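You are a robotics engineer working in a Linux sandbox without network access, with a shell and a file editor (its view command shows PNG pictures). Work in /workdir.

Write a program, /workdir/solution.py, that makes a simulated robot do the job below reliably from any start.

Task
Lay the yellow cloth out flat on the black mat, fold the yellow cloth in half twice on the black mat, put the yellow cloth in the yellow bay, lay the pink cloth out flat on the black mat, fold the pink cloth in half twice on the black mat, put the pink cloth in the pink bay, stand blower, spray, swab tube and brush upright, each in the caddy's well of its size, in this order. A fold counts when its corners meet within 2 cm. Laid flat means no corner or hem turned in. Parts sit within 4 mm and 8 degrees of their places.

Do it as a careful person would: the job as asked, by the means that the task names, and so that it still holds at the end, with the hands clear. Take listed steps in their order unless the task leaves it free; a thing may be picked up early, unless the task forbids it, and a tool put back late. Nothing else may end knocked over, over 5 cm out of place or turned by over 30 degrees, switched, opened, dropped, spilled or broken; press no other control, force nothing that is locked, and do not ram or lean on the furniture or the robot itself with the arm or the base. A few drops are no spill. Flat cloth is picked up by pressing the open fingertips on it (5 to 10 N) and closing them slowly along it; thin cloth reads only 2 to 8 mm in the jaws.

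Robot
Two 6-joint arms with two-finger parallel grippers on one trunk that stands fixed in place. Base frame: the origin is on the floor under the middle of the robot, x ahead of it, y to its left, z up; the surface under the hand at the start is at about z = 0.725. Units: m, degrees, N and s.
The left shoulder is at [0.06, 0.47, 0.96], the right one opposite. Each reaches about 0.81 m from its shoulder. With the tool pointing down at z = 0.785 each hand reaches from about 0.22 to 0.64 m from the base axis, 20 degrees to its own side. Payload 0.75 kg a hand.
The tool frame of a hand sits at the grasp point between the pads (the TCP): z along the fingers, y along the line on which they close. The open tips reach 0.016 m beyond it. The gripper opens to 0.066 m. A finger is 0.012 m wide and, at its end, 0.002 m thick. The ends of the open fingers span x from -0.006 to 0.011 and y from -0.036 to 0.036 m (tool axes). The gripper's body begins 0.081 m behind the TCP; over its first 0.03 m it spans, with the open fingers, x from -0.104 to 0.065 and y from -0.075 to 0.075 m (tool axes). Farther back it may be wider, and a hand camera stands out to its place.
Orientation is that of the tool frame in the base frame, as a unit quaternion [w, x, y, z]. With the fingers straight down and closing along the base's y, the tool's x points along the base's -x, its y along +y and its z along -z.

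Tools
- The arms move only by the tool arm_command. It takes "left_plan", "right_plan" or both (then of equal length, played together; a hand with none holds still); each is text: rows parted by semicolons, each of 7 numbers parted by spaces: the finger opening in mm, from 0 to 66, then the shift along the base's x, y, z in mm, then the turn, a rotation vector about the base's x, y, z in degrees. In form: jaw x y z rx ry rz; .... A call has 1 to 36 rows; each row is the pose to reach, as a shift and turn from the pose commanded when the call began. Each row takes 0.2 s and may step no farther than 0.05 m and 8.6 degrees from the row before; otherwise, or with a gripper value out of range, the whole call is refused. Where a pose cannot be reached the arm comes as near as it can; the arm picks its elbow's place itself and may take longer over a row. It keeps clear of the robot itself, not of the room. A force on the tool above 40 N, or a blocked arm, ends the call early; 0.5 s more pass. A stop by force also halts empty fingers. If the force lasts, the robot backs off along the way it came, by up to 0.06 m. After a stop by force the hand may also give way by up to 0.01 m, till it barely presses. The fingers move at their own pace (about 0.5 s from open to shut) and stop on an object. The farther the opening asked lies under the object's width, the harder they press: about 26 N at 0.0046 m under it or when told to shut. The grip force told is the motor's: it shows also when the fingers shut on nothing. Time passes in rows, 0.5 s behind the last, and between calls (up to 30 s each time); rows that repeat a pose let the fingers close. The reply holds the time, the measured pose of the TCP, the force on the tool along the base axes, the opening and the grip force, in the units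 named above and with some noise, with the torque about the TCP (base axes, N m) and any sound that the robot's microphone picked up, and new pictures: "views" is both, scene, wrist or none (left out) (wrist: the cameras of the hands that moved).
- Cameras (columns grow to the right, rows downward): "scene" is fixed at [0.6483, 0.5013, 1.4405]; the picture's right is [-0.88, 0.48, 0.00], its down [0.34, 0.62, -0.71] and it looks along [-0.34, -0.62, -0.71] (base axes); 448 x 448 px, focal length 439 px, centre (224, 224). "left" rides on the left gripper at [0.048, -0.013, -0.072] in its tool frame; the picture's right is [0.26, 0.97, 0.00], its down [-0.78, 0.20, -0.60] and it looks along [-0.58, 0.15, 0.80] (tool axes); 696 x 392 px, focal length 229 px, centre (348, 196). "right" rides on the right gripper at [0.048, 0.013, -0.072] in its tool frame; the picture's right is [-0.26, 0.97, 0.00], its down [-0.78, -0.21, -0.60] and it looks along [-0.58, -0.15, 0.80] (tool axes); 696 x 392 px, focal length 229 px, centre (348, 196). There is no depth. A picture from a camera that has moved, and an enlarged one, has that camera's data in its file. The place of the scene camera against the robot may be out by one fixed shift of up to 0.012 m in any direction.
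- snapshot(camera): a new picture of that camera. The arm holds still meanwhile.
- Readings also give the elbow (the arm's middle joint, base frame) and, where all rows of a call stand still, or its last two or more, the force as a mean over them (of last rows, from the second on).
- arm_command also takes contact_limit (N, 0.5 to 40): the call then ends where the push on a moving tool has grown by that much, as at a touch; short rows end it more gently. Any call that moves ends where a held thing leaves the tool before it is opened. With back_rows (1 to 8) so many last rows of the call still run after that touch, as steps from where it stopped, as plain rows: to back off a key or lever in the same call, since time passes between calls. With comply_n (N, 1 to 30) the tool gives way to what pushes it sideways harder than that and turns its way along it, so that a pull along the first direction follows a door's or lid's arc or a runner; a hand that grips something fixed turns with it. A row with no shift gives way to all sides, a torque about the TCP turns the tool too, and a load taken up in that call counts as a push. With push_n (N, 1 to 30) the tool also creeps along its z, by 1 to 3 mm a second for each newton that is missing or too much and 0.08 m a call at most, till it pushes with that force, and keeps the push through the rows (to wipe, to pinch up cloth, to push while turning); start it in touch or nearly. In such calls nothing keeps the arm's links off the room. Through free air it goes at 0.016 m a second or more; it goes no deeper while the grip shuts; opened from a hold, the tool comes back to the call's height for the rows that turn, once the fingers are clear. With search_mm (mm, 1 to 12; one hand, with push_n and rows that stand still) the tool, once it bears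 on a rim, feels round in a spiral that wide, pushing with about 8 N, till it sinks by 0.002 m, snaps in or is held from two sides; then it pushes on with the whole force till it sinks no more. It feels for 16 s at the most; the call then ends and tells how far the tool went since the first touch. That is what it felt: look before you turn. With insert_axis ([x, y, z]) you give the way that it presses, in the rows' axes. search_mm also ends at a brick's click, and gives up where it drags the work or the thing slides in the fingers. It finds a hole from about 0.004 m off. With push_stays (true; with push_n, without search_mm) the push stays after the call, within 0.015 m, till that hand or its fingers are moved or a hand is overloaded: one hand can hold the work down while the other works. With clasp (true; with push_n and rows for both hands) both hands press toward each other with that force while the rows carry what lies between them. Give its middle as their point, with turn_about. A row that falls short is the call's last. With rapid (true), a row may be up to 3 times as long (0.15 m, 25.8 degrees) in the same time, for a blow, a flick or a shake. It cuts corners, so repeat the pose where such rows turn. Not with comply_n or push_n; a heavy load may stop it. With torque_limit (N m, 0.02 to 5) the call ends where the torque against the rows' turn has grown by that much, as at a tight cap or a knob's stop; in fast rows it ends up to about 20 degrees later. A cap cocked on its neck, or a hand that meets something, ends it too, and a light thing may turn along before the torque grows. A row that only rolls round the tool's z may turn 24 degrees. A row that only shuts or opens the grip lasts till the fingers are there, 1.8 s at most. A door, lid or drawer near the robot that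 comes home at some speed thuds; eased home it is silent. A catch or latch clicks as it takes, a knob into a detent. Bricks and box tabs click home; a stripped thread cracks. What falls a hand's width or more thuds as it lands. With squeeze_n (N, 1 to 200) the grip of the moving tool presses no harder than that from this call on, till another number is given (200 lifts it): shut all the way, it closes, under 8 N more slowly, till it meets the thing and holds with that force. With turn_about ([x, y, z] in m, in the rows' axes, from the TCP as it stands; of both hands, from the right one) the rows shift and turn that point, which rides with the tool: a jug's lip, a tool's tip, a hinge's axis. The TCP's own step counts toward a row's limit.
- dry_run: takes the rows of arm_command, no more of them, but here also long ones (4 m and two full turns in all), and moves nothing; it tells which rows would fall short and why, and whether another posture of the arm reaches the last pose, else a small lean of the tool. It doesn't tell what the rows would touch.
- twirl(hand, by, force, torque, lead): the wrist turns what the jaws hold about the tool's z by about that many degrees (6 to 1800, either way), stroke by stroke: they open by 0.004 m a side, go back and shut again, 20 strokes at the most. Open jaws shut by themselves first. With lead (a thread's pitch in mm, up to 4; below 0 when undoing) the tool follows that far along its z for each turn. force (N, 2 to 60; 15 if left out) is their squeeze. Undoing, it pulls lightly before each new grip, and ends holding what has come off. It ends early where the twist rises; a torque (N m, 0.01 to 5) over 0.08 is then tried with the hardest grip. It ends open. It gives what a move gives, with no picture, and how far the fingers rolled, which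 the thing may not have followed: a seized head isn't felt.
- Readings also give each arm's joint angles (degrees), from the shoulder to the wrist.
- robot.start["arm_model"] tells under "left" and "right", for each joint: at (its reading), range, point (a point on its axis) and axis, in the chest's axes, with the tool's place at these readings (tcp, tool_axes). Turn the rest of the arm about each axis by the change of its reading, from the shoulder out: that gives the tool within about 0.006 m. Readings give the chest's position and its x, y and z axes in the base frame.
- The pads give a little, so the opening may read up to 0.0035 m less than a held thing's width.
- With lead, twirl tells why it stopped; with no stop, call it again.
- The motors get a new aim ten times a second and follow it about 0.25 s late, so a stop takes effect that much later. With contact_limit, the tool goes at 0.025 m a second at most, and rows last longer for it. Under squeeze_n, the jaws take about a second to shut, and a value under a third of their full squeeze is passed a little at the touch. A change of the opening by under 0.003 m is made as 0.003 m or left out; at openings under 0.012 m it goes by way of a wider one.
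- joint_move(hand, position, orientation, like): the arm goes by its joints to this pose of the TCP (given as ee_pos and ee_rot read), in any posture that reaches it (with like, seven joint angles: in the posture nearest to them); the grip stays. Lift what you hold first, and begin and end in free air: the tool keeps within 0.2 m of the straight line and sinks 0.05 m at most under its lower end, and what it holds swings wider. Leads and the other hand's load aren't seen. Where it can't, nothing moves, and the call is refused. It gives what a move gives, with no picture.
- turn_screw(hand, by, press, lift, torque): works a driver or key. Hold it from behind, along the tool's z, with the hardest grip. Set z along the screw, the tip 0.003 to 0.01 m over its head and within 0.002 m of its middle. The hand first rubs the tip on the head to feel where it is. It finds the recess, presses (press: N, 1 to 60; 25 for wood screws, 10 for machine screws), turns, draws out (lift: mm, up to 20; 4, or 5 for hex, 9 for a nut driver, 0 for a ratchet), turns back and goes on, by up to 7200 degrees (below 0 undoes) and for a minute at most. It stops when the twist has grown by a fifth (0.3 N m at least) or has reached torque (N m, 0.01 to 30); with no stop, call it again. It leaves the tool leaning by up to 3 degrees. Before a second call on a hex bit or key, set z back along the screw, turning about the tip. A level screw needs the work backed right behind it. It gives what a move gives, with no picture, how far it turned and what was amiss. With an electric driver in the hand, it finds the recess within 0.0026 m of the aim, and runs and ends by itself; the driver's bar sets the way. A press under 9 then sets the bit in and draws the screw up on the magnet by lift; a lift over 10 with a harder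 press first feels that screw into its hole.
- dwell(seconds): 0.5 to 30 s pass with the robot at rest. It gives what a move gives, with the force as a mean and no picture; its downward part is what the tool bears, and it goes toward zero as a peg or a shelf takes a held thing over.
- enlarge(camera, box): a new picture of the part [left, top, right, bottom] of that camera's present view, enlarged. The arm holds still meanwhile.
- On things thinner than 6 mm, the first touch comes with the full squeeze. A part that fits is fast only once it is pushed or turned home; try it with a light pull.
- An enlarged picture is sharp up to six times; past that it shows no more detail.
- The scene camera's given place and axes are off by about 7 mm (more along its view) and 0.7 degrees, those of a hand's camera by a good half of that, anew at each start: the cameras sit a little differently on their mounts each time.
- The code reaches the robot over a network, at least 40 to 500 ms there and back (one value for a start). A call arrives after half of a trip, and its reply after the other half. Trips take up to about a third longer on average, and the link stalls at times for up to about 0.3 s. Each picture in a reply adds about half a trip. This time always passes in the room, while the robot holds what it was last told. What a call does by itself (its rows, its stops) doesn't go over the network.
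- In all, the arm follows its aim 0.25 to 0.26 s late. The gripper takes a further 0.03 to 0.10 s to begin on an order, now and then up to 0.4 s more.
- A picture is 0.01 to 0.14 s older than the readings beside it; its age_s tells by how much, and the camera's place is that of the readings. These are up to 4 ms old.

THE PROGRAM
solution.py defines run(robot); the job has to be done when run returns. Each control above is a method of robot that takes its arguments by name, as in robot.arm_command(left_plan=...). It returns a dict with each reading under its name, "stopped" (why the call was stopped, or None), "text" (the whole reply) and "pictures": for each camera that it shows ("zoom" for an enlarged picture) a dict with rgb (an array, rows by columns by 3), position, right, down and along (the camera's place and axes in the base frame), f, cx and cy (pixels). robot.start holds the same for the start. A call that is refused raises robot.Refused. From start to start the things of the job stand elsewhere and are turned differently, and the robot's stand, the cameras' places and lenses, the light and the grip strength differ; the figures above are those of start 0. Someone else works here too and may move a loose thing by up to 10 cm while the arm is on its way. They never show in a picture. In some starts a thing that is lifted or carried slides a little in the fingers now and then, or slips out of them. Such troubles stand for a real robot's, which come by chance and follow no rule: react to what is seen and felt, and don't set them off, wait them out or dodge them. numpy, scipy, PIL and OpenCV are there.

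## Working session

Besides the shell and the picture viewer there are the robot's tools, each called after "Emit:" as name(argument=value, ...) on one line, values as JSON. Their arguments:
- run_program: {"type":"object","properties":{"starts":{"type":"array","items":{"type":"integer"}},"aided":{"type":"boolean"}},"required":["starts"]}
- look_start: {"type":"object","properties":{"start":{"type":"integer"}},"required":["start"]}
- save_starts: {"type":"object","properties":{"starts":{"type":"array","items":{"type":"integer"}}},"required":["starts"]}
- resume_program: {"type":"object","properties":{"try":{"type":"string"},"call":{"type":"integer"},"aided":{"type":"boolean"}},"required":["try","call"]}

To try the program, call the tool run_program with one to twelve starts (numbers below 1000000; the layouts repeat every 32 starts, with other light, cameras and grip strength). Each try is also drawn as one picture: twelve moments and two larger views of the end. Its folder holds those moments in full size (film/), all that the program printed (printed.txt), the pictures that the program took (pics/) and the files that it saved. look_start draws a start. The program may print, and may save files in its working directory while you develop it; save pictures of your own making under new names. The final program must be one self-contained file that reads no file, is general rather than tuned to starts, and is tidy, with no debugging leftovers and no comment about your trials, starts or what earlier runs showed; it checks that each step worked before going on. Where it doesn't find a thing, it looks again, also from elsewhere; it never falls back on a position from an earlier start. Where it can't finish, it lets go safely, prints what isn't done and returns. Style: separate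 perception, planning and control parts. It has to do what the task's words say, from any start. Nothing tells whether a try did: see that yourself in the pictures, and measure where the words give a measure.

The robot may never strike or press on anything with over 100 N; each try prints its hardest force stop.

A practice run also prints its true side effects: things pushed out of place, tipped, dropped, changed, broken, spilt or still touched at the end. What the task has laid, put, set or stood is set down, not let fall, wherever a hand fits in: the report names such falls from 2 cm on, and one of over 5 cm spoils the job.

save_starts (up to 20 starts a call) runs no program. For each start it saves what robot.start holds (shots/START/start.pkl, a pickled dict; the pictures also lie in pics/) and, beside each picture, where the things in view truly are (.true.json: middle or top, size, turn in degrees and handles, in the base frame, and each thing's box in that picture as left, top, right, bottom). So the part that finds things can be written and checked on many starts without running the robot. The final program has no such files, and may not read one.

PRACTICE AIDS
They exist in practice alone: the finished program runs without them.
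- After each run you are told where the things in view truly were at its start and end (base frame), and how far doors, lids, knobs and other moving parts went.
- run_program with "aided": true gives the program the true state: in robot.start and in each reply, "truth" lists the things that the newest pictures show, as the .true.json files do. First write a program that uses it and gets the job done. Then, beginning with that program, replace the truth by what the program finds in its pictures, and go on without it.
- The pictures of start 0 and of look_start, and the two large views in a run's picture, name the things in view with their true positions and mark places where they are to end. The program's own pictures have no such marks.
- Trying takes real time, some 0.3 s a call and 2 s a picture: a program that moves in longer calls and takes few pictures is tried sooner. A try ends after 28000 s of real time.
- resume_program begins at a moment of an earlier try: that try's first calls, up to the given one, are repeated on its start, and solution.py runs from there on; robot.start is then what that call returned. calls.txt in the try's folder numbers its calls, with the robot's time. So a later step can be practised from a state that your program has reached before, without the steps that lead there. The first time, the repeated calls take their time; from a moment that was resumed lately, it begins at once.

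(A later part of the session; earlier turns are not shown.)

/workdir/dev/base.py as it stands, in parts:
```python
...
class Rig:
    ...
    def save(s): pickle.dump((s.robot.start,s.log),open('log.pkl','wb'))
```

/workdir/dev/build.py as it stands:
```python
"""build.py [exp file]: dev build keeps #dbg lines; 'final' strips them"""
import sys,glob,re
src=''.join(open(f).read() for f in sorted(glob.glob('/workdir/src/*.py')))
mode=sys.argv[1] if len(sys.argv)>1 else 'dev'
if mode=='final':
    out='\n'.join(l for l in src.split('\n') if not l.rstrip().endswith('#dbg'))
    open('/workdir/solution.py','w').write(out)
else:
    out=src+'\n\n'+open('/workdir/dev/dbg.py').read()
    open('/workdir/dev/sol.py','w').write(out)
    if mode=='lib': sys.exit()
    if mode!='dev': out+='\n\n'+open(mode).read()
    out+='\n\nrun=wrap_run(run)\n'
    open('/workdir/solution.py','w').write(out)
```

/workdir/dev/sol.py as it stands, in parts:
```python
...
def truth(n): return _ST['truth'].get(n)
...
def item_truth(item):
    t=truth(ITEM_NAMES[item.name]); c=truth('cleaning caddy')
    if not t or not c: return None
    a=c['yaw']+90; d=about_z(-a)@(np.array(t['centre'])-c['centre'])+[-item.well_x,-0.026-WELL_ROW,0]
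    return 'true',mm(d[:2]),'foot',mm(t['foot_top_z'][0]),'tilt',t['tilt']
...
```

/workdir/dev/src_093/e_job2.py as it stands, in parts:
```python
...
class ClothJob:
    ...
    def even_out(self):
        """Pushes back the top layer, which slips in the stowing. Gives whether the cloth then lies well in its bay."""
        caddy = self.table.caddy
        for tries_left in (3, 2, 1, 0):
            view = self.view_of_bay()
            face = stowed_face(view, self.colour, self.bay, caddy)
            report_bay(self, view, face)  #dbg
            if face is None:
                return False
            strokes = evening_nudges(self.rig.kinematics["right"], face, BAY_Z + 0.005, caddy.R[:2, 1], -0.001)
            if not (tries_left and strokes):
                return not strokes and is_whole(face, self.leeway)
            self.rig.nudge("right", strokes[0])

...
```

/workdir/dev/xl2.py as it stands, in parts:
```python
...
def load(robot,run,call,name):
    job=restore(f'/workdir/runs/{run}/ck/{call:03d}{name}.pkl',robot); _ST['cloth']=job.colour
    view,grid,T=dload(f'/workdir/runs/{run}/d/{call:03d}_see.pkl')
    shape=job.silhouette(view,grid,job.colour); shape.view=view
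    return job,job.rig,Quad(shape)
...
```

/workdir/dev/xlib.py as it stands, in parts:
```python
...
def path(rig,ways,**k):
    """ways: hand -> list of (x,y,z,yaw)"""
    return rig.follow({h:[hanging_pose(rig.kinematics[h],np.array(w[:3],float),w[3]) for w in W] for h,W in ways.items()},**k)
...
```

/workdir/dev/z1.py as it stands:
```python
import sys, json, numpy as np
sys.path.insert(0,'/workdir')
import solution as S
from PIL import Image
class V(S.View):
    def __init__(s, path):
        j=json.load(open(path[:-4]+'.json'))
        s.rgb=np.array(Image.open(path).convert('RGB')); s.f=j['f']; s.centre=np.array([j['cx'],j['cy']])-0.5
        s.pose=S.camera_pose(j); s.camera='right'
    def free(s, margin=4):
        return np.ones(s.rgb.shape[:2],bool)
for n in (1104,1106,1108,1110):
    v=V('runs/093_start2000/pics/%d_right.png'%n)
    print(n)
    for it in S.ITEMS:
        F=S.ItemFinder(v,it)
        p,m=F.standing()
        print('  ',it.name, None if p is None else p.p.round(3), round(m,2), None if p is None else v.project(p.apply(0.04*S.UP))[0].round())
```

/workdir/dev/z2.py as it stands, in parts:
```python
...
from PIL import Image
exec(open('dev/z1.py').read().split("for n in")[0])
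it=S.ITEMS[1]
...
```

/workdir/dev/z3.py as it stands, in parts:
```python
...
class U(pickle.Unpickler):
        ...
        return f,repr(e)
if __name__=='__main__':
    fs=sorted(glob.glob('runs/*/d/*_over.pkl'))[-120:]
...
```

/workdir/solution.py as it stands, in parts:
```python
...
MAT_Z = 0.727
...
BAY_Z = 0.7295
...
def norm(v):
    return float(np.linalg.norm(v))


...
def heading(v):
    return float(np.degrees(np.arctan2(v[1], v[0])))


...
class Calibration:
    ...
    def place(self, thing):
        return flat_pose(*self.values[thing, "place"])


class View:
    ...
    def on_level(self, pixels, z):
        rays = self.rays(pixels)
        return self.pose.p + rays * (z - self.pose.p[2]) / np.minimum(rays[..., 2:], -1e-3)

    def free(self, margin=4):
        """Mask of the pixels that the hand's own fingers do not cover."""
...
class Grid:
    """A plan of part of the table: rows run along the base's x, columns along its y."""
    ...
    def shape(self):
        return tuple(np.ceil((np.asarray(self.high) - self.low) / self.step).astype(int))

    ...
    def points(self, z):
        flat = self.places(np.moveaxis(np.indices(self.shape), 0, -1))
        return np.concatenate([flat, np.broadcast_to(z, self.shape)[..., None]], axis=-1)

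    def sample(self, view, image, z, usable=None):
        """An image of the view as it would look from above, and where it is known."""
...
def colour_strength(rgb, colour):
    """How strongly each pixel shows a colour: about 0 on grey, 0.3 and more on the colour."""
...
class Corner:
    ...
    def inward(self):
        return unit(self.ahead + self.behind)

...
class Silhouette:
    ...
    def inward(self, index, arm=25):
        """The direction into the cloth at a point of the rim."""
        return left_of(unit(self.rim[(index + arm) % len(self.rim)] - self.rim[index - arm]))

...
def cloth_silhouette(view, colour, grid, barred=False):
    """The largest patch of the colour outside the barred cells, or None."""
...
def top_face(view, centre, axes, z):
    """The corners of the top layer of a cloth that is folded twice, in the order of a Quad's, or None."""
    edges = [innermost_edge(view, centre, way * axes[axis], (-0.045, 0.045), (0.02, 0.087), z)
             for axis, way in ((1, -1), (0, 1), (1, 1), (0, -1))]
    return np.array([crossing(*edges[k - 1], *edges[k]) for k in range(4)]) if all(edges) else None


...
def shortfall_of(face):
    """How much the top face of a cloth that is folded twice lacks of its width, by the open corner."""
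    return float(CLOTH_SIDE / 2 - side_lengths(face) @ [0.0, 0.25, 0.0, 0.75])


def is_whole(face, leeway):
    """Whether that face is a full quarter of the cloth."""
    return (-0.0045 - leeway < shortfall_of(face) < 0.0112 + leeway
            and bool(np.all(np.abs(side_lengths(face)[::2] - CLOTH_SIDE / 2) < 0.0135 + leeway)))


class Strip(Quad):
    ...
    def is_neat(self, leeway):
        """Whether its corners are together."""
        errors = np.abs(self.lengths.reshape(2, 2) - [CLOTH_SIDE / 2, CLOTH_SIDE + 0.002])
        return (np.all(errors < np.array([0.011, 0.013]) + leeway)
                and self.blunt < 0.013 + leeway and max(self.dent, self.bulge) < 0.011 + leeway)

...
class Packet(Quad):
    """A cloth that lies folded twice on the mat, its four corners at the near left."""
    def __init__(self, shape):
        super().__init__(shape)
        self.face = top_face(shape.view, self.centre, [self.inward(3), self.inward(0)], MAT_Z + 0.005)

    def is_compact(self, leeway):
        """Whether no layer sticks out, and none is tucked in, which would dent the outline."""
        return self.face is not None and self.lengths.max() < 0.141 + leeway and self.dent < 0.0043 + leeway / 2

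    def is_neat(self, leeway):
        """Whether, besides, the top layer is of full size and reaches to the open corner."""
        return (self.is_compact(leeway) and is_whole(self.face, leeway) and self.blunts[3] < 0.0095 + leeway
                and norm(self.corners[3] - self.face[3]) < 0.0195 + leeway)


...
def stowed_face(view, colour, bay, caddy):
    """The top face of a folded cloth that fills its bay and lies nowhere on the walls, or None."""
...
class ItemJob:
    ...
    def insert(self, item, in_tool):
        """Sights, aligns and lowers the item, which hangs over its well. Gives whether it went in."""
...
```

View /workdir/dev/false.png

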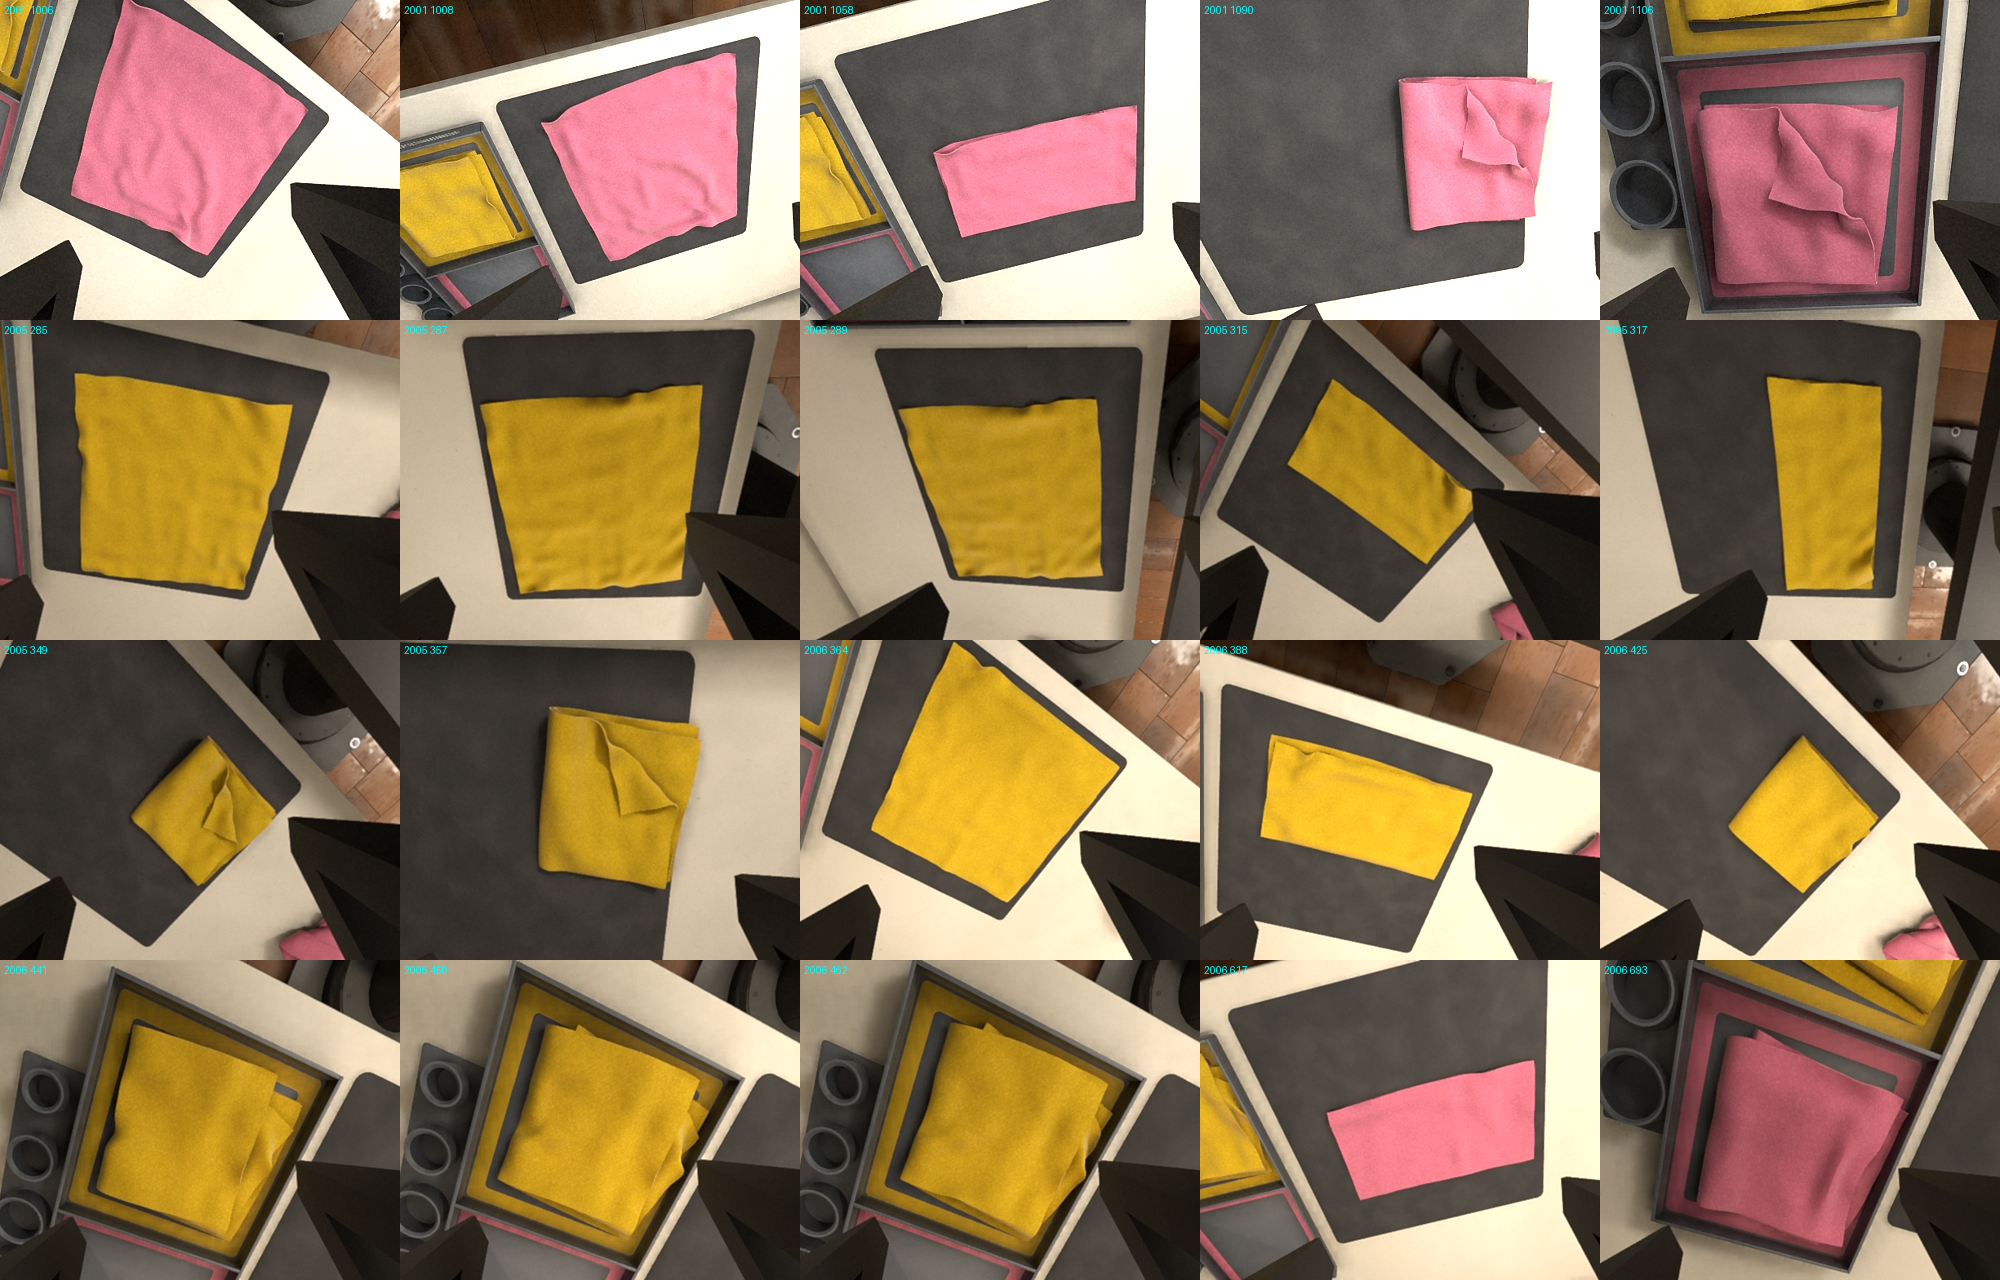

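```bash
cd /workdir; ls runs/*/d/*.pkl | sed 's/.*\/[0-9]*_//' | sort | uniq -c | sort -rn | head -20; grep -n "dsave" src/e_job2.py src/d_control.py; grep -n "def top_face" -A42 solution.py; grep -n "^class Grid" -A34 solution.py
```

```text
   2858 see.pkl
    546 items.pkl
    157 over.pkl
    128 bay.pkl
    121 round.pkl
    119 seated.pkl
    118 hover.pkl
    101 lift2.pkl
     12 sheet.pkl
     11 fold.pkl
     10 pright.pkl
     10 pleft.pkl
      9 init.pkl
      7 flat.pkl
      6 shut4.pkl
      6 laid.pkl
      6 kite.pkl
      6 fold2.pkl
      6 f0.pkl
      6 comet.pkl
src/e_job2.py:256:        dbg("lift2", "left behind", "%.2f" % left_behind, "%.2f" % left_behind); dsave("lift2", (view, strip.rim_at(0))); dimg("lift2", view.rgb)  #dbg
682:def top_face(view, centre, axes, z):
683-    """The corners of the top layer of a cloth that is folded twice, in the order of a Quad's, or None."""
684-    edges = [innermost_edge(view, centre, way * axes[axis], (-0.045, 0.045), (0.02, 0.087), z)
685-             for axis, way in ((1, -1), (0, 1), (1, 1), (0, -1))]
686-    return np.array([crossing(*edges[k - 1], *edges[k]) for k in range(4)]) if all(edges) else None
687-
688-
689-def side_lengths(corners):
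690-    return np.linalg.norm(np.roll(corners, -1, axis=0) - corners, axis=1)
691-
692-
693-def shortfall_of(face):
694-    """How much the top face of a cloth that is folded twice lacks of its width, by the open corner."""
695-    return float(CLOTH_SIDE / 2 - side_lengths(face) @ [0.0, 0.25, 0.0, 0.75])
696-
697-
698-def is_whole(face, leeway):
699-    """Whether that face is a full quarter of the cloth."""
700-    return (-0.0045 - leeway < shortfall_of(face) < 0.0112 + leeway
701-            and bool(np.all(np.abs(side_lengths(face)[::2] - CLOTH_SIDE / 2) < 0.0135 + leeway)))
702-
703-
704-class Strip(Quad):
705-    """A cloth that lies folded once on the mat, its hems toward the robot."""
706-
707-    def is_neat(self, leeway):
708-        """Whether its corners are together."""
709-        errors = np.abs(self.lengths.reshape(2, 2) - [CLOTH_SIDE / 2, CLOTH_SIDE + 0.002])
710-        return (np.all(errors < np.array([0.011, 0.013]) + leeway)
711-                and self.blunt < 0.013 + leeway and max(self.dent, self.bulge) < 0.011 + leeway)
712-
713-    def bares_lower_layer(self):
714-        """Whether, by the near right corner, the top layer ends short of the lower one."""
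715-        corner, across, along = self.corners[0], unit(self.sides[0]), self.inward(0)
716-        edge = innermost_edge(self.shape.view, corner + 0.018 * across + 0.045 * along, -along, (-0.014, 0.014), (0.0, 0.055), MAT_Z + 0.004)
717-        return edge is not None and (crossing(*edge, corner + 0.005 * across, along) - corner) @ along > 0.0035
718-
719-
720-class Packet(Quad):
721-    """A cloth that lies folded twice on the mat, its four corners at the near left."""
722-
723-    def __init__(self, shape):
724-        super().__init__(shape)
303:class Grid:
304-    """A plan of part of the table: rows run along the base's x, columns along its y."""
305-
306-    low: np.ndarray
307-    high: np.ndarray
308-    step: float
309-
310-    @property
311-    def shape(self):
312-        return tuple(np.ceil((np.asarray(self.high) - self.low) / self.step).astype(int))
313-
314-    def places(self, cells):
315-        return self.low + np.asarray(cells, float) * self.step
316-
317-    def cells(self, places):
318-        return (np.asarray(places)[..., :2] - self.low) / self.step
319-
320-    def points(self, z):
321-        flat = self.places(np.moveaxis(np.indices(self.shape), 0, -1))
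322-        return np.concatenate([flat, np.broadcast_to(z, self.shape)[..., None]], axis=-1)
323-
324-    def sample(self, view, image, z, usable=None):
325-        """An image of the view as it would look from above, and where it is known."""
326-        pixels, depth = view.project(self.points(z))
327-        pixels = pixels.astype(np.float32)
328-        usable = view.free() if usable is None else usable
329-        known = cv2.remap(usable.astype(np.uint8), pixels, None, cv2.INTER_NEAREST) > 0
330-        return cv2.remap(image, pixels, None, cv2.INTER_LINEAR, borderMode=cv2.BORDER_REPLICATE), known & (depth > 0.02)
331-
332-
333-def colour_strength(rgb, colour):
334-    """How strongly each pixel shows a colour: about 0 on grey, 0.3 and more on the colour."""
335-    r, g, b = np.moveaxis(cv2.GaussianBlur(rgb.astype(np.float32), (0, 0), 0.7), -1, 0)
336-    excess = {"yellow": np.minimum(g - b - 0.25 * r, 3 * (g - 0.55 * r)) * 0.7,
337-              "pink": np.minimum(r - g - 0.08 * r, 4 * (b - g) + 0.35 * r),
```

```bash
cd /workdir; grep -rn '"bay"\|"see"' src dev/dbg.py dev/build.py | head -5; ls runs/*/d/*_bay.pkl | cut -d/ -f2 | cut -d_ -f1 | uniq -c; grep -n "def innermost_edge" -A34 solution.py
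cat > dev/z5.py <<'E'
import sys, json, numpy as np, glob, cv2
sys.path.insert(0,'/workdir'); sys.path.insert(0,'/workdir/dev')
import solution as S
from z3 import U
f=sorted(glob.glob('runs/*/d/*_bay.pkl'))[-1]
o=U(open(f,'rb')).load(); print(f,[type(x) for x in o]); print([x for x in o[1:] if not isinstance(x,dict)]); 
for x in o:
    if isinstance(x,dict): print({k:v for k,v in x.items() if 'cloth' in k})
E
python3 dev/z5.py
```

```text
dev/dbg.py:126:    dimg("bay", grid.sample(view, view.rgb, 0.735)[0]); dsave("bay", (view, grid, dict(_ST["truth"]))); spread_of(job.colour); checkpoint(job, "bay")
      1 043
     14 050
     14 057
      8 065
      1 069
      8 071
      4 075
      9 076
      4 081
      1 082
      2 083
      8 084
      8 087
      2 088
     13 089
      3 090
     17 091
     11 092
662:def innermost_edge(view, centre, outward, runs, depths, z):
663-    """The edge of the top layer on one side of a folded cloth: the innermost line, within these
664-    runs along that side and depths from the centre, where the picture turns sharply darker.
665-    Gives a point of it and its direction, or None."""
666-    runs, depths = np.arange(*runs, 0.0005), np.arange(*depths, 0.0005)
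667-    places = centre + depths[:, None] * outward + runs[:, None, None] * left_of(outward)
668-    pixels = view.project(np.insert(places, 2, z, axis=2).reshape(-1, 3))[0].reshape(places.shape).astype(np.float32)
669-    light = cv2.GaussianBlur(view.rgb.astype(np.float32).sum(axis=2), (0, 0), 0.6)
670-    plan = np.log(cv2.remap(light, pixels, None, cv2.INTER_LINEAR, borderMode=cv2.BORDER_REPLICATE) + 10)
671-    fine, coarse = (ndimage.gaussian_filter(plan, (4, blur), order=(0, 1))[4::8] for blur in (1.5, 5))
672-    drops = np.clip(3.76 * (coarse - fine), -0.06, 0.06)
673-    least, edge = max(0.016, 3.6 * np.median(np.abs(drops[:, :40]))), None
674-    while True:
675-        path, strength = best_seam(drops)
676-        if strength < least:
677-            return edge
678-        edge = fit_line(places[4::8][np.arange(len(path)), path])[:2]
679-        drops[np.arange(len(depths)) > path[:, None] - 4] = -0.06
680-
681-
682-def top_face(view, centre, axes, z):
683-    """The corners of the top layer of a cloth that is folded twice, in the order of a Quad's, or None."""
684-    edges = [innermost_edge(view, centre, way * axes[axis], (-0.045, 0.045), (0.02, 0.087), z)
685-             for axis, way in ((1, -1), (0, 1), (1, 1), (0, -1))]
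686-    return np.array([crossing(*edges[k - 1], *edges[k]) for k in range(4)]) if all(edges) else None
687-
688-
689-def side_lengths(corners):
690-    return np.linalg.norm(np.roll(corners, -1, axis=0) - corners, axis=1)
691-
692-
693-def shortfall_of(face):
694-    """How much the top face of a cloth that is folded twice lacks of its width, by the open corner."""
695-    return float(CLOTH_SIDE / 2 - side_lengths(face) @ [0.0, 0.25, 0.0, 0.75])
696-
runs/092_start1607/d/338_bay.pkl [<class 'solution.View'>, <class 'solution.Grid'>, <class 'dict'>]
[Grid(low=array([ 0.23439293, -0.48143373]), high=array([ 0.44439293, -0.27143373]), step=0.001)]
{'yellow cloth': {'name': 'yellow cloth', 'centre': [0.344, -0.369, 0.735], 'corners': [[0.284, -0.434, 0.741], [0.408, -0.435, 0.737], [0.403, -0.3, 0.74], [0.284, -0.296, 0.73]], 'top_z': 0.755, 'own_corners': [[0.284, -0.296, 0.73], [0.286, -0.311, 0.755], [0.294, -0.312, 0.73], [0.292, -0.314, 0.733]], 'lies_open': 0.28}, 'pink cloth': {'name': 'pink cloth', 'centre': [0.37, 0.263, 0.741], 'corners': [[0.408, 0.194, 0.749], [0.459, 0.29, 0.746], [0.313, 0.324, 0.74], [0.285, 0.236, 0.728]], 'top_z': 0.763, 'own_corners': [[0.379, 0.337, 0.726], [0.454, 0.282, 0.726], [0.353, 0.32, 0.729], [0.279, 0.294, 0.726]], 'lies_open': 0.27}}
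```

```bash
cd /workdir; cat > dev/z6.py <<'E'
import sys, json, numpy as np, glob, cv2, pickle, itertools
sys.path.insert(0,'/workdir'); sys.path.insert(0,'/workdir/dev')
import solution as S
from z3 import U
from scipy import ndimage
from PIL import Image
from multiprocessing import Pool
exec(open('dev/z1.py').read().split("for n in")[0])
def flap(view, centre, z, R=0.042):
    grid=S.Grid(centre-0.05, centre+0.05, 0.0005)
    light=np.log(cv2.GaussianBlur(view.rgb.astype(np.float32).sum(axis=2),(0,0),0.6)+10)
    plan,known=grid.sample(view,light,z)
    fine,coarse=(np.array([ndimage.gaussian_filter(plan,blur,order=o) for o in ((1,0),(0,1))]) for blur in (1.6,5))
    sharp=4*np.linalg.norm(fine-coarse,axis=0)
    inside=known&(np.linalg.norm(grid.points(z)[...,:2]-centre,axis=-1)<R)
    noise=np.median(sharp[inside]); out=[]
    for t in (0.03,0.04,0.05):
        m=(sharp>max(t,4*noise))&inside
        lab,n=ndimage.label(ndimage.binary_dilation(m,iterations=3))
        L=[np.hypot(s[0].stop-s[0].start-6,s[1].stop-s[1].start-6)*0.5 for s in ndimage.find_objects(lab)]
        out.append(max(L,default=0))
    return out,noise,grid.sample(view,view.rgb,z)[0]
def spread(t):
    c=np.array(t['own_corners'])[:,:2]; return 1000*max(np.linalg.norm(a-b) for a,b in itertools.combinations(c,2))
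def job(f):
    try:
        o=U(open(f,'rb')).load(); view,grid,truth=o[0],o[1],o[-1]
        mid=(grid.low+grid.high)/2
        name=min((k for k in truth if 'cloth' in k),key=lambda k:np.linalg.norm(np.array(truth[k]['centre'][:2])-mid))
        t=truth[name]
        if 'bay' in f:
            c=np.array(truth['cleaning caddy']['centre']) if 'cleaning caddy' in truth else None
            C=view.calibration.place('caddy'); face=S.stowed_face(view,name.split()[0],mid,C); z=S.BAY_Z+0.0065
            if face is None: return None
        else:
            if not 0.24<t['lies_open']<0.32 or t['top_z']>0.765: return None
            P=S.Packet(S.cloth_silhouette(view,name.split()[0],grid)); z=S.MAT_Z+0.005
            if not P.is_compact(0): return None
            face=P.face
        out,noise,im=flap(view,face.mean(axis=0),z)
        return f[5:-4],spread(t),out,noise,im
    except Exception as e:
        return None
if __name__=='__main__':
    fs=sorted(glob.glob('runs/*/d/*_bay.pkl'))+[f for f in sorted(glob.glob('runs/*/d/*_see.pkl')) if int(f[5:8])>=84]
    with Pool(8) as P: R=[r for r in P.map(job,fs,chunksize=8) if r]
    for s,n,col,z in ((2001,1090,'pink',0.732),(2001,1106,'pink',0.736),(2005,349,'yellow',0.732),(2005,357,'yellow',0.732),(2005,375,'yellow',0.736),(2005,387,'yellow',0.736),(2006,425,'yellow',0.732),(2006,462,'yellow',0.736),(2006,693,'pink',0.736)):
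        v=V('runs/093_start%d/pics/%03d_zoom.png'%(s,n))
        d=ndimage.distance_transform_edt(np.pad(ndimage.binary_closing(S.colour_strength(v.rgb,col)>0.12,iterations=2),1))[1:-1,1:-1]
        px=np.argwhere(d>0.85*d.max()).mean(axis=0)[::-1]
        out,noise,im=flap(v,v.on_level(px,z)[:2],z); R.append(('093 %d %d'%(s,n),-1,out,noise,im))
    R.sort(key=lambda r:-r[2][1])
    print(len(R), sum('bay' in r[0] for r in R))
    for r in R[:40]+[r for r in R[40:] if r[1]<0 or r[1]>45]: print(r[0],round(r[1]),np.round(r[2]),round(float(r[3]),4))
    W=np.zeros((1000,1600,3),np.uint8)
    for i,r in enumerate(R[:40]):
        im=np.ascontiguousarray(np.clip(r[4][:200,:200]*1.2,0,255).astype(np.uint8)); cv2.putText(im,'%d: sp%d L%d'%(i,r[1],r[2][1]),(2,14),0,0.5,(0,0,255),1)
        W[i//8*200:i//8*200+im.shape[0],i%8*200:i%8*200+im.shape[1]]=im
    Image.fromarray(W).save('dev/flap.png')
E
timeout 150 python3 dev/z6.py
```

```text
178 104
093 2001 1106 -1 [90. 90. 90.] 0.0266
093 2005 357 -1 [86. 86. 86.] 0.0183
093 2005 375 -1 [85. 85. 85.] 0.0231
093 2005 349 -1 [84. 84. 84.] 0.0152
076_start805/d/180_bay 34 [82. 82. 82.] 0.0217
093 2005 387 -1 [78. 78. 78.] 0.0215
093 2001 1090 -1 [75. 75. 75.] 0.0211
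065_start501/d/202_bay 41 [68. 68. 68.] 0.021
050_start25/d/168_bay 125 [65. 65. 65.] 0.0213
057_start401/d/445_bay 121 [48. 48. 48.] 0.0173
057_start410/d/339_bay 148 [41. 41. 41.] 0.029
076_start809/d/202_bay 42 [41. 41. 41.] 0.0238
093 2006 693 -1 [38. 38. 38.] 0.0144
091_start1505/d/443_see 30 [33. 33. 33.] 0.0182
050_start25/d/352_bay 136 [31. 31. 31.] 0.0171
057_start410/d/535_bay 159 [31. 31. 31.] 0.021
091_start1505/d/463_see 27 [28. 28. 28.] 0.0184
091_start1505/d/452_see 29 [27. 27. 27.] 0.0184
075_start722/d/256_bay 123 [26. 26. 26.] 0.0213
089_start1409/d/225_see 13 [26. 26. 26.] 0.0138
089_start1404/d/192_bay 28 [23. 23. 23.] 0.0174
076_start801/d/318_bay 49 [22. 22. 22.] 0.0164
087_start1207/d/247_see 27 [20. 20. 20.] 0.0151
065_start509/d/774_bay 52 [17. 17. 17.] 0.0169
050_start22/d/323_bay 119 [16. 16. 16.] 0.017
057_start403/d/207_bay 153 [12. 12. 12.] 0.0156
089_start1409/d/234_see 14 [6. 6. 6.] 0.0137
089_start1405/d/292_bay 34 [2. 2. 2.] 0.0147
089_start1405/d/311_bay 18 [2. 2. 2.] 0.0144
089_start1408/d/231_see 16 [2. 2. 2.] 0.0151
050_start23/d/160_bay 23 [2. 2. 2.] 0.0264
069_start403/d/227_bay 17 [1. 1. 1.] 0.0154
087_start1208/d/296_bay 15 [1. 1. 1.] 0.0179
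075_start714/d/231_bay 33 [1. 1. 1.] 0.023
081_start900/d/328_bay 25 [1. 1. 1.] 0.0201
084_start1107/d/214_bay 28 [1. 1. 1.] 0.0206
087_start1208/d/575_bay 25 [1. 1. 1.] 0.0172
050_start26/d/250_bay 16 [1. 1. 1.] 0.0216
087_start1208/d/307_bay 21 [1. 1. 1.] 0.017
087_start1208/d/549_see 26 [1. 1. 0.] 0.012
050_start19/d/290_bay 60 [0 0 0] 0.0167
065_start501/d/455_bay 54 [0 0 0] 0.0135
071_start610/d/697_bay 52 [0 0 0] 0.0201
092_start1602/d/235_bay 45 [0 0 0] 0.0196
092_start1602/d/246_bay 46 [0 0 0] 0.0184
093 2006 425 -1 [0 0 0] 0.0106
093 2006 462 -1 [0 0 0] 0.0145
```

View /workdir/dev/flap.png

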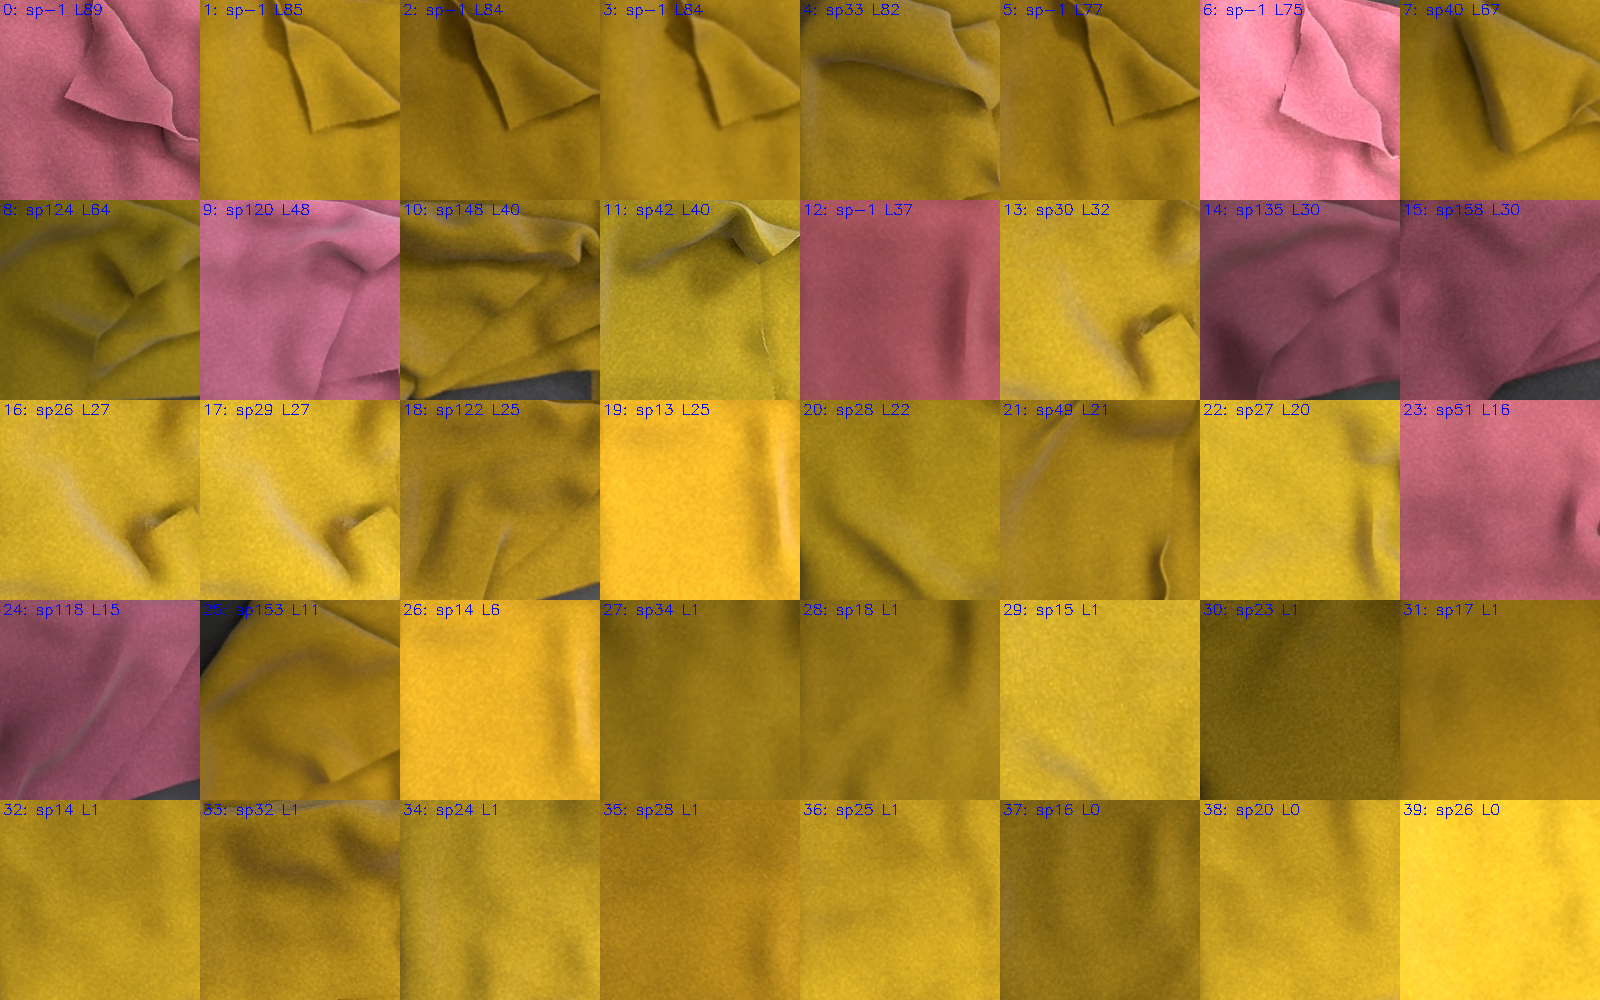

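```bash
cd /workdir; grep -n "def side_lengths" src/*; python3 - <<'E'
import glob
p=[f for f in glob.glob('src/*.py') if 'def side_lengths' in open(f).read()][0]; s=open(p).read()
old='def side_lengths(corners):'
new='''def longest_crease(view, face, z):
    """The length of the longest sharp edge inside a top face, such as a corner makes that has flipped back."""
    centre = face.mean(axis=0)
    grid = Grid(centre - 0.05, centre + 0.05, 0.0005)
    plan, known = grid.sample(view, np.log(cv2.GaussianBlur(view.rgb.astype(np.float32).sum(axis=2), (0, 0), 0.6) + 10), z)
    fine, coarse = (np.array([ndimage.gaussian_filter(plan, blur, order=order) for order in ((1, 0), (0, 1))]) for blur in (1.6, 5))
    sharpness = np.linalg.norm(fine - coarse, axis=0)
    inside = np.linalg.norm(grid.points(z)[..., :2] - centre, axis=-1) < 0.042
    sharp = inside & known & (sharpness > max(0.01, 4 * np.median(sharpness[inside])))
    boxes = ndimage.find_objects(ndimage.label(ndimage.binary_dilation(sharp, iterations=3))[0])
    return grid.step * max((np.hypot(*(span.stop - span.start - 6 for span in box)) for box in boxes), default=0.0)


def side_lengths(corners):'''
assert s.count(old)==1; s=s.replace(old,new)
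old='''        self.face = top_face(shape.view, self.centre, [self.inward(3), self.inward(0)], MAT_Z + 0.005)
'''
new=old+'''        self.crease = np.inf if self.face is None else longest_crease(shape.view, self.face, MAT_Z + 0.005)
'''
assert old in s; s=s.replace(old,new)
old='''        """Whether no layer sticks out, and none is tucked in, which would dent the outline."""
        return self.face is not None and self.lengths.max()'''
new='''        """Whether no layer sticks out or has flipped back, and none is tucked in, which would dent the outline."""
        return self.crease < 0.04 and self.lengths.max()'''
assert old in s; s=s.replace(old,new)
old='''        """Whether, besides, the top layer is of full size and reaches to the open corner."""'''
new='''        """Whether, besides, the top layer is smooth, of full size and reaches to the open corner."""'''
assert old in s; s=s.replace(old,new)
old='''and norm(self.corners[3] - self.face[3]) < 0.0195 + leeway)'''
new='''and self.crease < 0.015 + leeway and norm(self.corners[3] - self.face[3]) < 0.0195 + leeway)'''
assert old in s; s=s.replace(old,new)
open(p,'w').write(s)
p='src/e_job2.py'; s=open(p).read()
old='''return not strokes and is_whole(face, self.leeway)
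'''
new='''return not strokes and is_whole(face, self.leeway) and longest_crease(view, face, BAY_Z + 0.0065) < 0.015 + self.leeway
'''
assert old in s; s=s.replace(old,new); open(p,'w').write(s)
E
python3 dev/build.py final; python3 dev/chk.py
cat > dev/z7.py <<'E'
import sys, json, numpy as np, glob, cv2, pickle, itertools
sys.path.insert(0,'/workdir'); sys.path.insert(0,'/workdir/dev')
import solution as S
from z3 import U
from z6 import spread
from multiprocessing import Pool
def job(f):
    o=U(open(f,'rb')).load(); view,grid,truth=o[0],o[1],o[-1]
    try:
        mid=(grid.low+grid.high)/2
        name=min((k for k in truth if 'cloth' in k),key=lambda k:np.linalg.norm(np.array(truth[k]['centre'][:2])-mid))
        t=truth[name]; t['own_corners']; C=view.calibration.place('caddy'); view.free()
    except Exception: return None
    if 'bay' in f:
        face=S.stowed_face(view,name.split()[0],mid,C)
        if face is None: return None
        loc=(face-mid)@C.R[:2,:2]
        return 'bay',f[5:-4],spread(t),S.is_whole(face,0),S.longest_crease(view,face,S.BAY_Z+0.0065),loc,(np.array(t['own_corners'])[:,:2]-np.array(t['centre'][:2]))@C.R[:2,:2]
    sh=S.cloth_silhouette(view,name.split()[0],grid)
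    if sh is None: return None
    P=S.Packet(sh); a=P.is_compact(0),P.is_neat(0)
    if not 0.24<t['lies_open']<0.32: return None
    c=P.crease; P.crease=0 if P.face is not None else np.inf
    return 'mat',f[5:-4],spread(t),P.is_neat(0),c,a
if __name__=='__main__':
    fs=sorted(glob.glob('runs/*/d/*_bay.pkl'))+[f for f in sorted(glob.glob('runs/*/d/*_see.pkl')) if int(f[5:8])>=84]
    with Pool(8) as P: R=[r for r in P.map(job,fs,chunksize=8) if r]
    for k in ('mat','bay'):
        A=[r for r in R if r[0]==k and r[3]]
        print(k,'passed before',len(A),'now rejected:',[(r[1],round(r[2])) for r in A if r[4]>=0.015])
    for r in sorted([r for r in R if r[0]=='bay' and r[3] and r[4]<0.015],key=lambda r:-r[2]):
        L=r[5]; print(r[1],round(r[2]),np.round(1000*L).astype(int).ravel(), 'turn',[round((S.heading(L[(k+1)%4]-L[k])+45)%90-45) for k in range(4)], 'short',round(1000*S.shortfall_of(L),1))
E
timeout 150 python3 dev/z7.py
```

```text
src/b_perception2.py:216:def side_lengths(corners):
unused []
2697 lines; longest 148 ; suspicious ['open(', 'open(', 'open(']
mat passed before 42 now rejected: [('087_start1207/d/247_see', 27), ('089_start1409/d/225_see', 13)]
bay passed before 36 now rejected: [('057_start410/d/535_bay', 159), ('065_start501/d/202_bay', 41)]
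065_start501/d/455_bay 54 [-64 -69  60 -65  60  44 -77  49] turn [2, 0, -2, 6] short 10.9
071_start610/d/697_bay 52 [-64 -67  60 -67  57  57 -73  59] turn [0, 1, -1, 4] short 1.6
092_start1602/d/246_bay 46 [-71 -67  59 -51  59  62 -71  63] turn [7, 0, -1, 0] short 1.0
084_start1107/d/214_bay 28 [-66 -73  65 -73  50  53 -66  58] turn [0, 7, -2, 0] short -2.9
084_start1100/d/215_bay 28 [-71 -66  58 -58  42  60 -79  58] turn [4, 8, 1, 4] short 4.5
071_start607/d/163_bay 26 [-71 -66  58 -63  38  56 -77  54] turn [2, 10, 1, 3] short 6.7
087_start1208/d/575_bay 25 [-62 -65  67 -59  52  67 -72  56] turn [3, 7, 5, 5] short 4.1
089_start1400/d/223_bay 24 [-64 -49  62 -49  58  78 -70  67] turn [0, 2, 5, 3] short 8.1
089_start1405/d/301_bay 22 [-65 -51  66 -38  66  72 -63  71] turn [6, 0, 1, -1] short 8.2
089_start1400/d/236_bay 20 [-65 -46  61 -46  58  76 -69  82] turn [0, 1, -2, 2] short 0.6
091_start1502/d/461_bay 20 [-65 -57  61 -59  61  67 -61  74] turn [-1, 0, -3, -2] short -2.9
092_start1607/d/338_bay 20 [-67 -63  55 -63  61  73 -67  63] turn [0, -2, 4, 0] short -2.0
089_start1405/d/311_bay 18 [-68 -46  64 -49  64  76 -63  76] turn [-1, 0, 0, -2] short 4.2
092_start1604/d/220_bay 18 [-67 -74  57 -63  45  55 -78  41] turn [5, 6, 6, 5] short 10.8
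092_start1605/d/272_bay 17 [-70 -63  44 -57  49  68 -82  65] turn [3, -2, 2, 5] short -0.9
065_start502/d/246_bay 16 [-70 -62  57 -73  61  46 -64  67] turn [-5, -2, -9, -3] short 0.3
092_start1607/d/328_bay 16 [-65 -67  62 -67  63  56 -64  51] turn [0, 0, 2, 0] short 7.1
084_start1110/d/283_bay 15 [-62 -62  60 -54  47  69 -79  55] turn [4, 6, 6, 8] short 7.6
082_start805/d/190_bay 14 [-65 -66  62 -66  56  49 -62  63] turn [0, 3, -6, -1] short 2.2
089_start1411/d/219_bay 14 [-67 -59  63 -63  64  53 -67  72] turn [-1, 0, -8, 0] short -0.3
092_start1604/d/231_bay 13 [-72 -66  53 -57  46  56 -79  61] turn [4, 3, -3, 3] short 3.2
071_start610/d/244_bay 13 [-66 -63  60 -63  59  52 -67  62] turn [0, 0, -5, 0] short 4.3
083_start805/d/182_bay 13 [-66 -68  60 -65  59  53 -66  57] turn [2, 0, -2, 0] short 3.1
081_start907/d/209_bay 13 [-65 -67  60 -67  59  52 -66  54] turn [0, 1, -1, 1] short 6.7
084_start1111/d/283_bay 13 [-65 -73  60 -68  53  54 -73  49] turn [2, 3, 2, 3] short 5.4
092_start1603/d/218_bay 12 [-69 -61  64 -71  67  58 -57  63] turn [-5, -1, -2, -5] short 1.7
089_start1407/d/233_bay 12 [-70 -64  59 -50  67  60 -60  72] turn [6, -4, -5, -4] short -2.1
043_start304/d/219_bay 11 [-66 -61  55 -61  58  54 -66  67] turn [0, -2, -6, 0] short 1.5
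089_start1404/d/204_bay 11 [-61 -47  62 -52  63  71 -60  74] turn [-2, -1, -2, -1] short 5.7
090_start1403/d/209_bay 10 [-73 -59  56 -59  56  62 -70  60] turn [0, 0, 1, -1] short 8.1
090_start1403/d/221_bay 8 [-75 -60  55 -47  55  66 -73  63] turn [6, 0, 1, -1] short 5.8
089_start1404/d/215_bay 7 [-65 -43  57 -49  69  79 -64  82] turn [-3, -5, -1, 0] short 0.9
083_start805/d/191_bay 6 [-65 -63  59 -62  57  69 -66  66] turn [1, 1, 1, 1] short -2.6
084_start1111/d/296_bay 6 [-66 -72  58 -64  49  69 -73  54] turn [4, 4, 7, 3] short -1.0
```

```bash
cd /workdir; cp solution.py dev/solution_094.py; grep -n "^def plan_drag" -A52 solution.py; grep -n "^class History" -A16 solution.py; grep -n "^def find_handles" -A40 solution.py | head -70; python3 - <<'E'
from PIL import Image, ImageDraw
import glob, numpy as np
def num(s): return int(s.split('/')[-1].split('_')[0])
fs=sorted(glob.glob('runs/093_start2009/pics/*.png'),key=num)[-8:]
W=Image.new('RGB',(1856,522))
for i,f in enumerate(fs):
    im=Image.open(f).convert('RGB'); im.thumbnail((464,261)); ImageDraw.Draw(im).text((4,4),f.split('/')[-1],fill=(0,255,255)); W.paste(im,(i%4*464,i//4*261))
W.save('dev/l2009.png'); print(fs)
E
```

```text
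1565:def plan_drag(table, shape, history, aside=False):
1566-    """A drag by the likeliest corner that a hand can get, or None."""
1567-    handles = sorted(find_handles(shape, history), key=lambda handle: -handle.merit - 3 * norm(handle.point - shape.centre))
1568-    for handle in handles:
1569-        options = [(hand, grasp) for hand in HANDS for grasp in handle_grasps(table, hand, shape, handle, history)]
1570-        for hand, grasp in sorted(options, key=lambda option: option[1].cost)[:5]:
1571-            plan = drag_by(table, hand, handle, grasp, aside)
1572-            if plan:
1573-                return plan
1574-    return None
1575-
1576-
1577-# --------------------------------------------------------------------------------------
1578-# Planning: folding and stowing
1579-# --------------------------------------------------------------------------------------
1580-def plan_ironing(lacks, tried):
1581-    """The places to iron next: the worst of the surest kind that is left, well apart. A place
1582-    is tried again only if it has got better."""
1583-    left = [lack for lack in lacks if lack.is_curable and not any(
1584-        norm(lack.point - old.point) < 0.04 and lack.outward @ old.outward > 0.6 and lack.depth > old.depth - 0.004 for old in tried)]
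1585-    surest, chosen = max(1, min((lack.rank for lack in left), default=0)), []
1586-    for lack in sorted(left, key=lambda lack: (-lack.depth - 0.3 * norm(lack.point - np.mean([each.point for each in lacks], axis=0)))):
1587-        if lack.rank <= surest and all(norm(lack.point - other.point) > 0.07 for other in chosen):
1588-            chosen.append(lack)
1589-    return chosen[:5]
1590-
1591-
1592-def ironing_stroke(table, lack):
1593-    """A hand and its stroke that turns out an edge, or None if neither hand can."""
1594-    options = []
1595-    for swing in (0, -20, 20, -35, 35):
1596-        outward = direction(heading(lack.outward) + swing)
1597-        middle = lack.point - np.clip(lack.depth + 0.02, 0.035, 0.052) * outward
1598-        if not over_caddy(table.caddy, middle + 0.067 * outward, 0.012):
1599-            options += [(hand, stroke) for hand in HANDS for stroke in ironing_strokes(table.arms[hand], middle, outward, (swing / 30) ** 2)]
1600-    return min(options, key=lambda option: option[1].cost, default=None)
1601-
1602-
1603-def unrolling_strokes(arms, held, ways):
1604-    """The strokes that turn out, each its way, what hands at these poses let go."""
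1605-    options = {hand: [stroke for stroke in ironing_strokes(arms[hand], held[hand].tip[:2] - 0.033 * way, way)
1606-                      if stroke.pose.R[:, 0] @ held[hand].R[:, 0] > 0] for hand, way in ways.items()}
1607-    if len(options) == 2:
1608-        return next(grasp_pairs(options), {})
1609-    return {hand: found[0] for hand, found in options.items() if found}
1610-
1611-
1612-def plan_first_fold(table, sheet, bay):
1613-    """A spread by the middles of the side hems, which lays the cloth down doubled, in line with
1614-    the bay; or None. What the sides fall short is mostly curled up at the far hem."""
1615-    handles, options = {}, {}
1616-    for hand, side in (("left", 2), ("right", 0)):
1617-        middle = sheet.middle_of(side) + 0.25 * (CLOTH_SIDE - sheet.lengths[side]) * sheet.inward(3)
1353:class History:
1354-    """What the last moves tell of a cloth: which way it trailed, where likely corners were let
1355-    go, whether it may lie double, where a grasp came up empty, and whether the last move was in vain."""
1356-
1357-    trail: np.ndarray = None
1358-    released: list = field(default_factory=list)
1359-    doubled: bool = False
1360-    missed: list = field(default_factory=list)
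1361-    in_vain: bool = False
1362-
1363-
1364-def find_handles(shape, history):
1365-    """The corners of the silhouette, by how likely each is a corner of the cloth, and plain
1366-    places on its outer rim between them. What hung lowest, and so trailed, is a corner."""
1367-    handles = []
1368-    for corner in shape.corners:
1369-        merit = 0.7 * np.exp(-((corner.angle - 90) / 25) ** 2 - (corner.crookedness / 0.003) ** 2) + 0.1
1364:def find_handles(shape, history):
1365-    """The corners of the silhouette, by how likely each is a corner of the cloth, and plain
1366-    places on its outer rim between them. What hung lowest, and so trailed, is a corner."""
1367-    handles = []
1368-    for corner in shape.corners:
1369-        merit = 0.7 * np.exp(-((corner.angle - 90) / 25) ** 2 - (corner.crookedness / 0.003) ** 2) + 0.1
1370-        if history.trail is not None:
1371-            merit += 0.8 * np.exp((corner.point @ history.trail - shape.extent(history.trail)[1]) / 0.05)
1372-        merit += (-0.4 if history.in_vain else 0.5) * any(norm(corner.point - place) < 0.055 for place in history.released)
1373-        square = corner.crookedness < 0.003
1374-        handles.append(Handle(corner.point, corner.inward if square else shape.inward(corner.index), merit, corner))
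1375-    hull = cv2.convexHull((1000 * shape.rim).astype(np.float32))
1376-    for index in range(0, len(shape.rim), 25):
1377-        point = shape.rim[index]
1378-        if cv2.pointPolygonTest(hull, tuple(1000 * point), True) < 5 and all(norm(point - h.point) > 0.02 for h in handles):
1379-            handles.append(Handle(point, shape.inward(index), 0.0))
1380-    for handle in handles:
1381-        handle.merit -= 0.3 * sum(norm(handle.point - place) < 0.03 for place in history.missed)
1382-    return handles
1383-
1384-
1385-def handle_grasps(table, hand, shape, handle, history, toward=None):
1386-    """Grasps by a handle, best on its side toward a place. They keep away from the very tip
1387-    of a corner, which would stay curled from the crease."""
1388-    arm, found = table.arms[hand], []
1389-    if history.doubled != (sum(norm(handle.point - place) < 0.03 for place in history.missed) % 3 == 2):
1390-        for swing, cost in ((-45, 0.0), (45, 0.0), (0, 1.0), (-75, 1.0), (75, 1.0)):
1391-            target, closing = handle.point + 0.045 * handle.inward, direction(heading(handle.inward) + swing)
1392-            first, last = shape.section(target, closing, 0.07)
1393-            if first < -0.023 and last > 0.023:
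1394-                found += pinches(arm, table.surface(target), closing, 42.0, cost)
1395-        return [grasp for grasp in found if table.is_clear(grasp)]
1396-    index = int(np.linalg.norm(shape.rim - handle.point, axis=1).argmin())
1397-    pointed = handle.corner is not None and handle.corner.angle < 135
1398-    for run, swing in itertools.product((-38, 38) if pointed else (-30, 0, 30), (0, -30, 30)):
1399-        site = (index + run) % len(shape.rim)
1400-        aside = 0.0 if toward is None or not pointed else 1 - unit(shape.rim[site] - handle.point) @ unit(toward - handle.point)
1401-        closing = direction(heading(shape.inward(site, 12)) + swing)
1402-        found += scoops(arm, table.surface(shape.rim[site]), closing, cost=(swing / 60) ** 2 + 0.3 * aside)
1403-    return [grasp for grasp in found if table.is_clear(grasp)]
1404-
['runs/093_start2009/pics/1034_zoom.png', 'runs/093_start2009/pics/1056_zoom.png', 'runs/093_start2009/pics/1067_right.png', 'runs/093_start2009/pics/1072_zoom.png', 'runs/093_start2009/pics/1089_zoom.png', 'runs/093_start2009/pics/1113_zoom.png', 'runs/093_start2009/pics/1131_zoom.png', 'runs/093_start2009/pics/1155_zoom.png']
```

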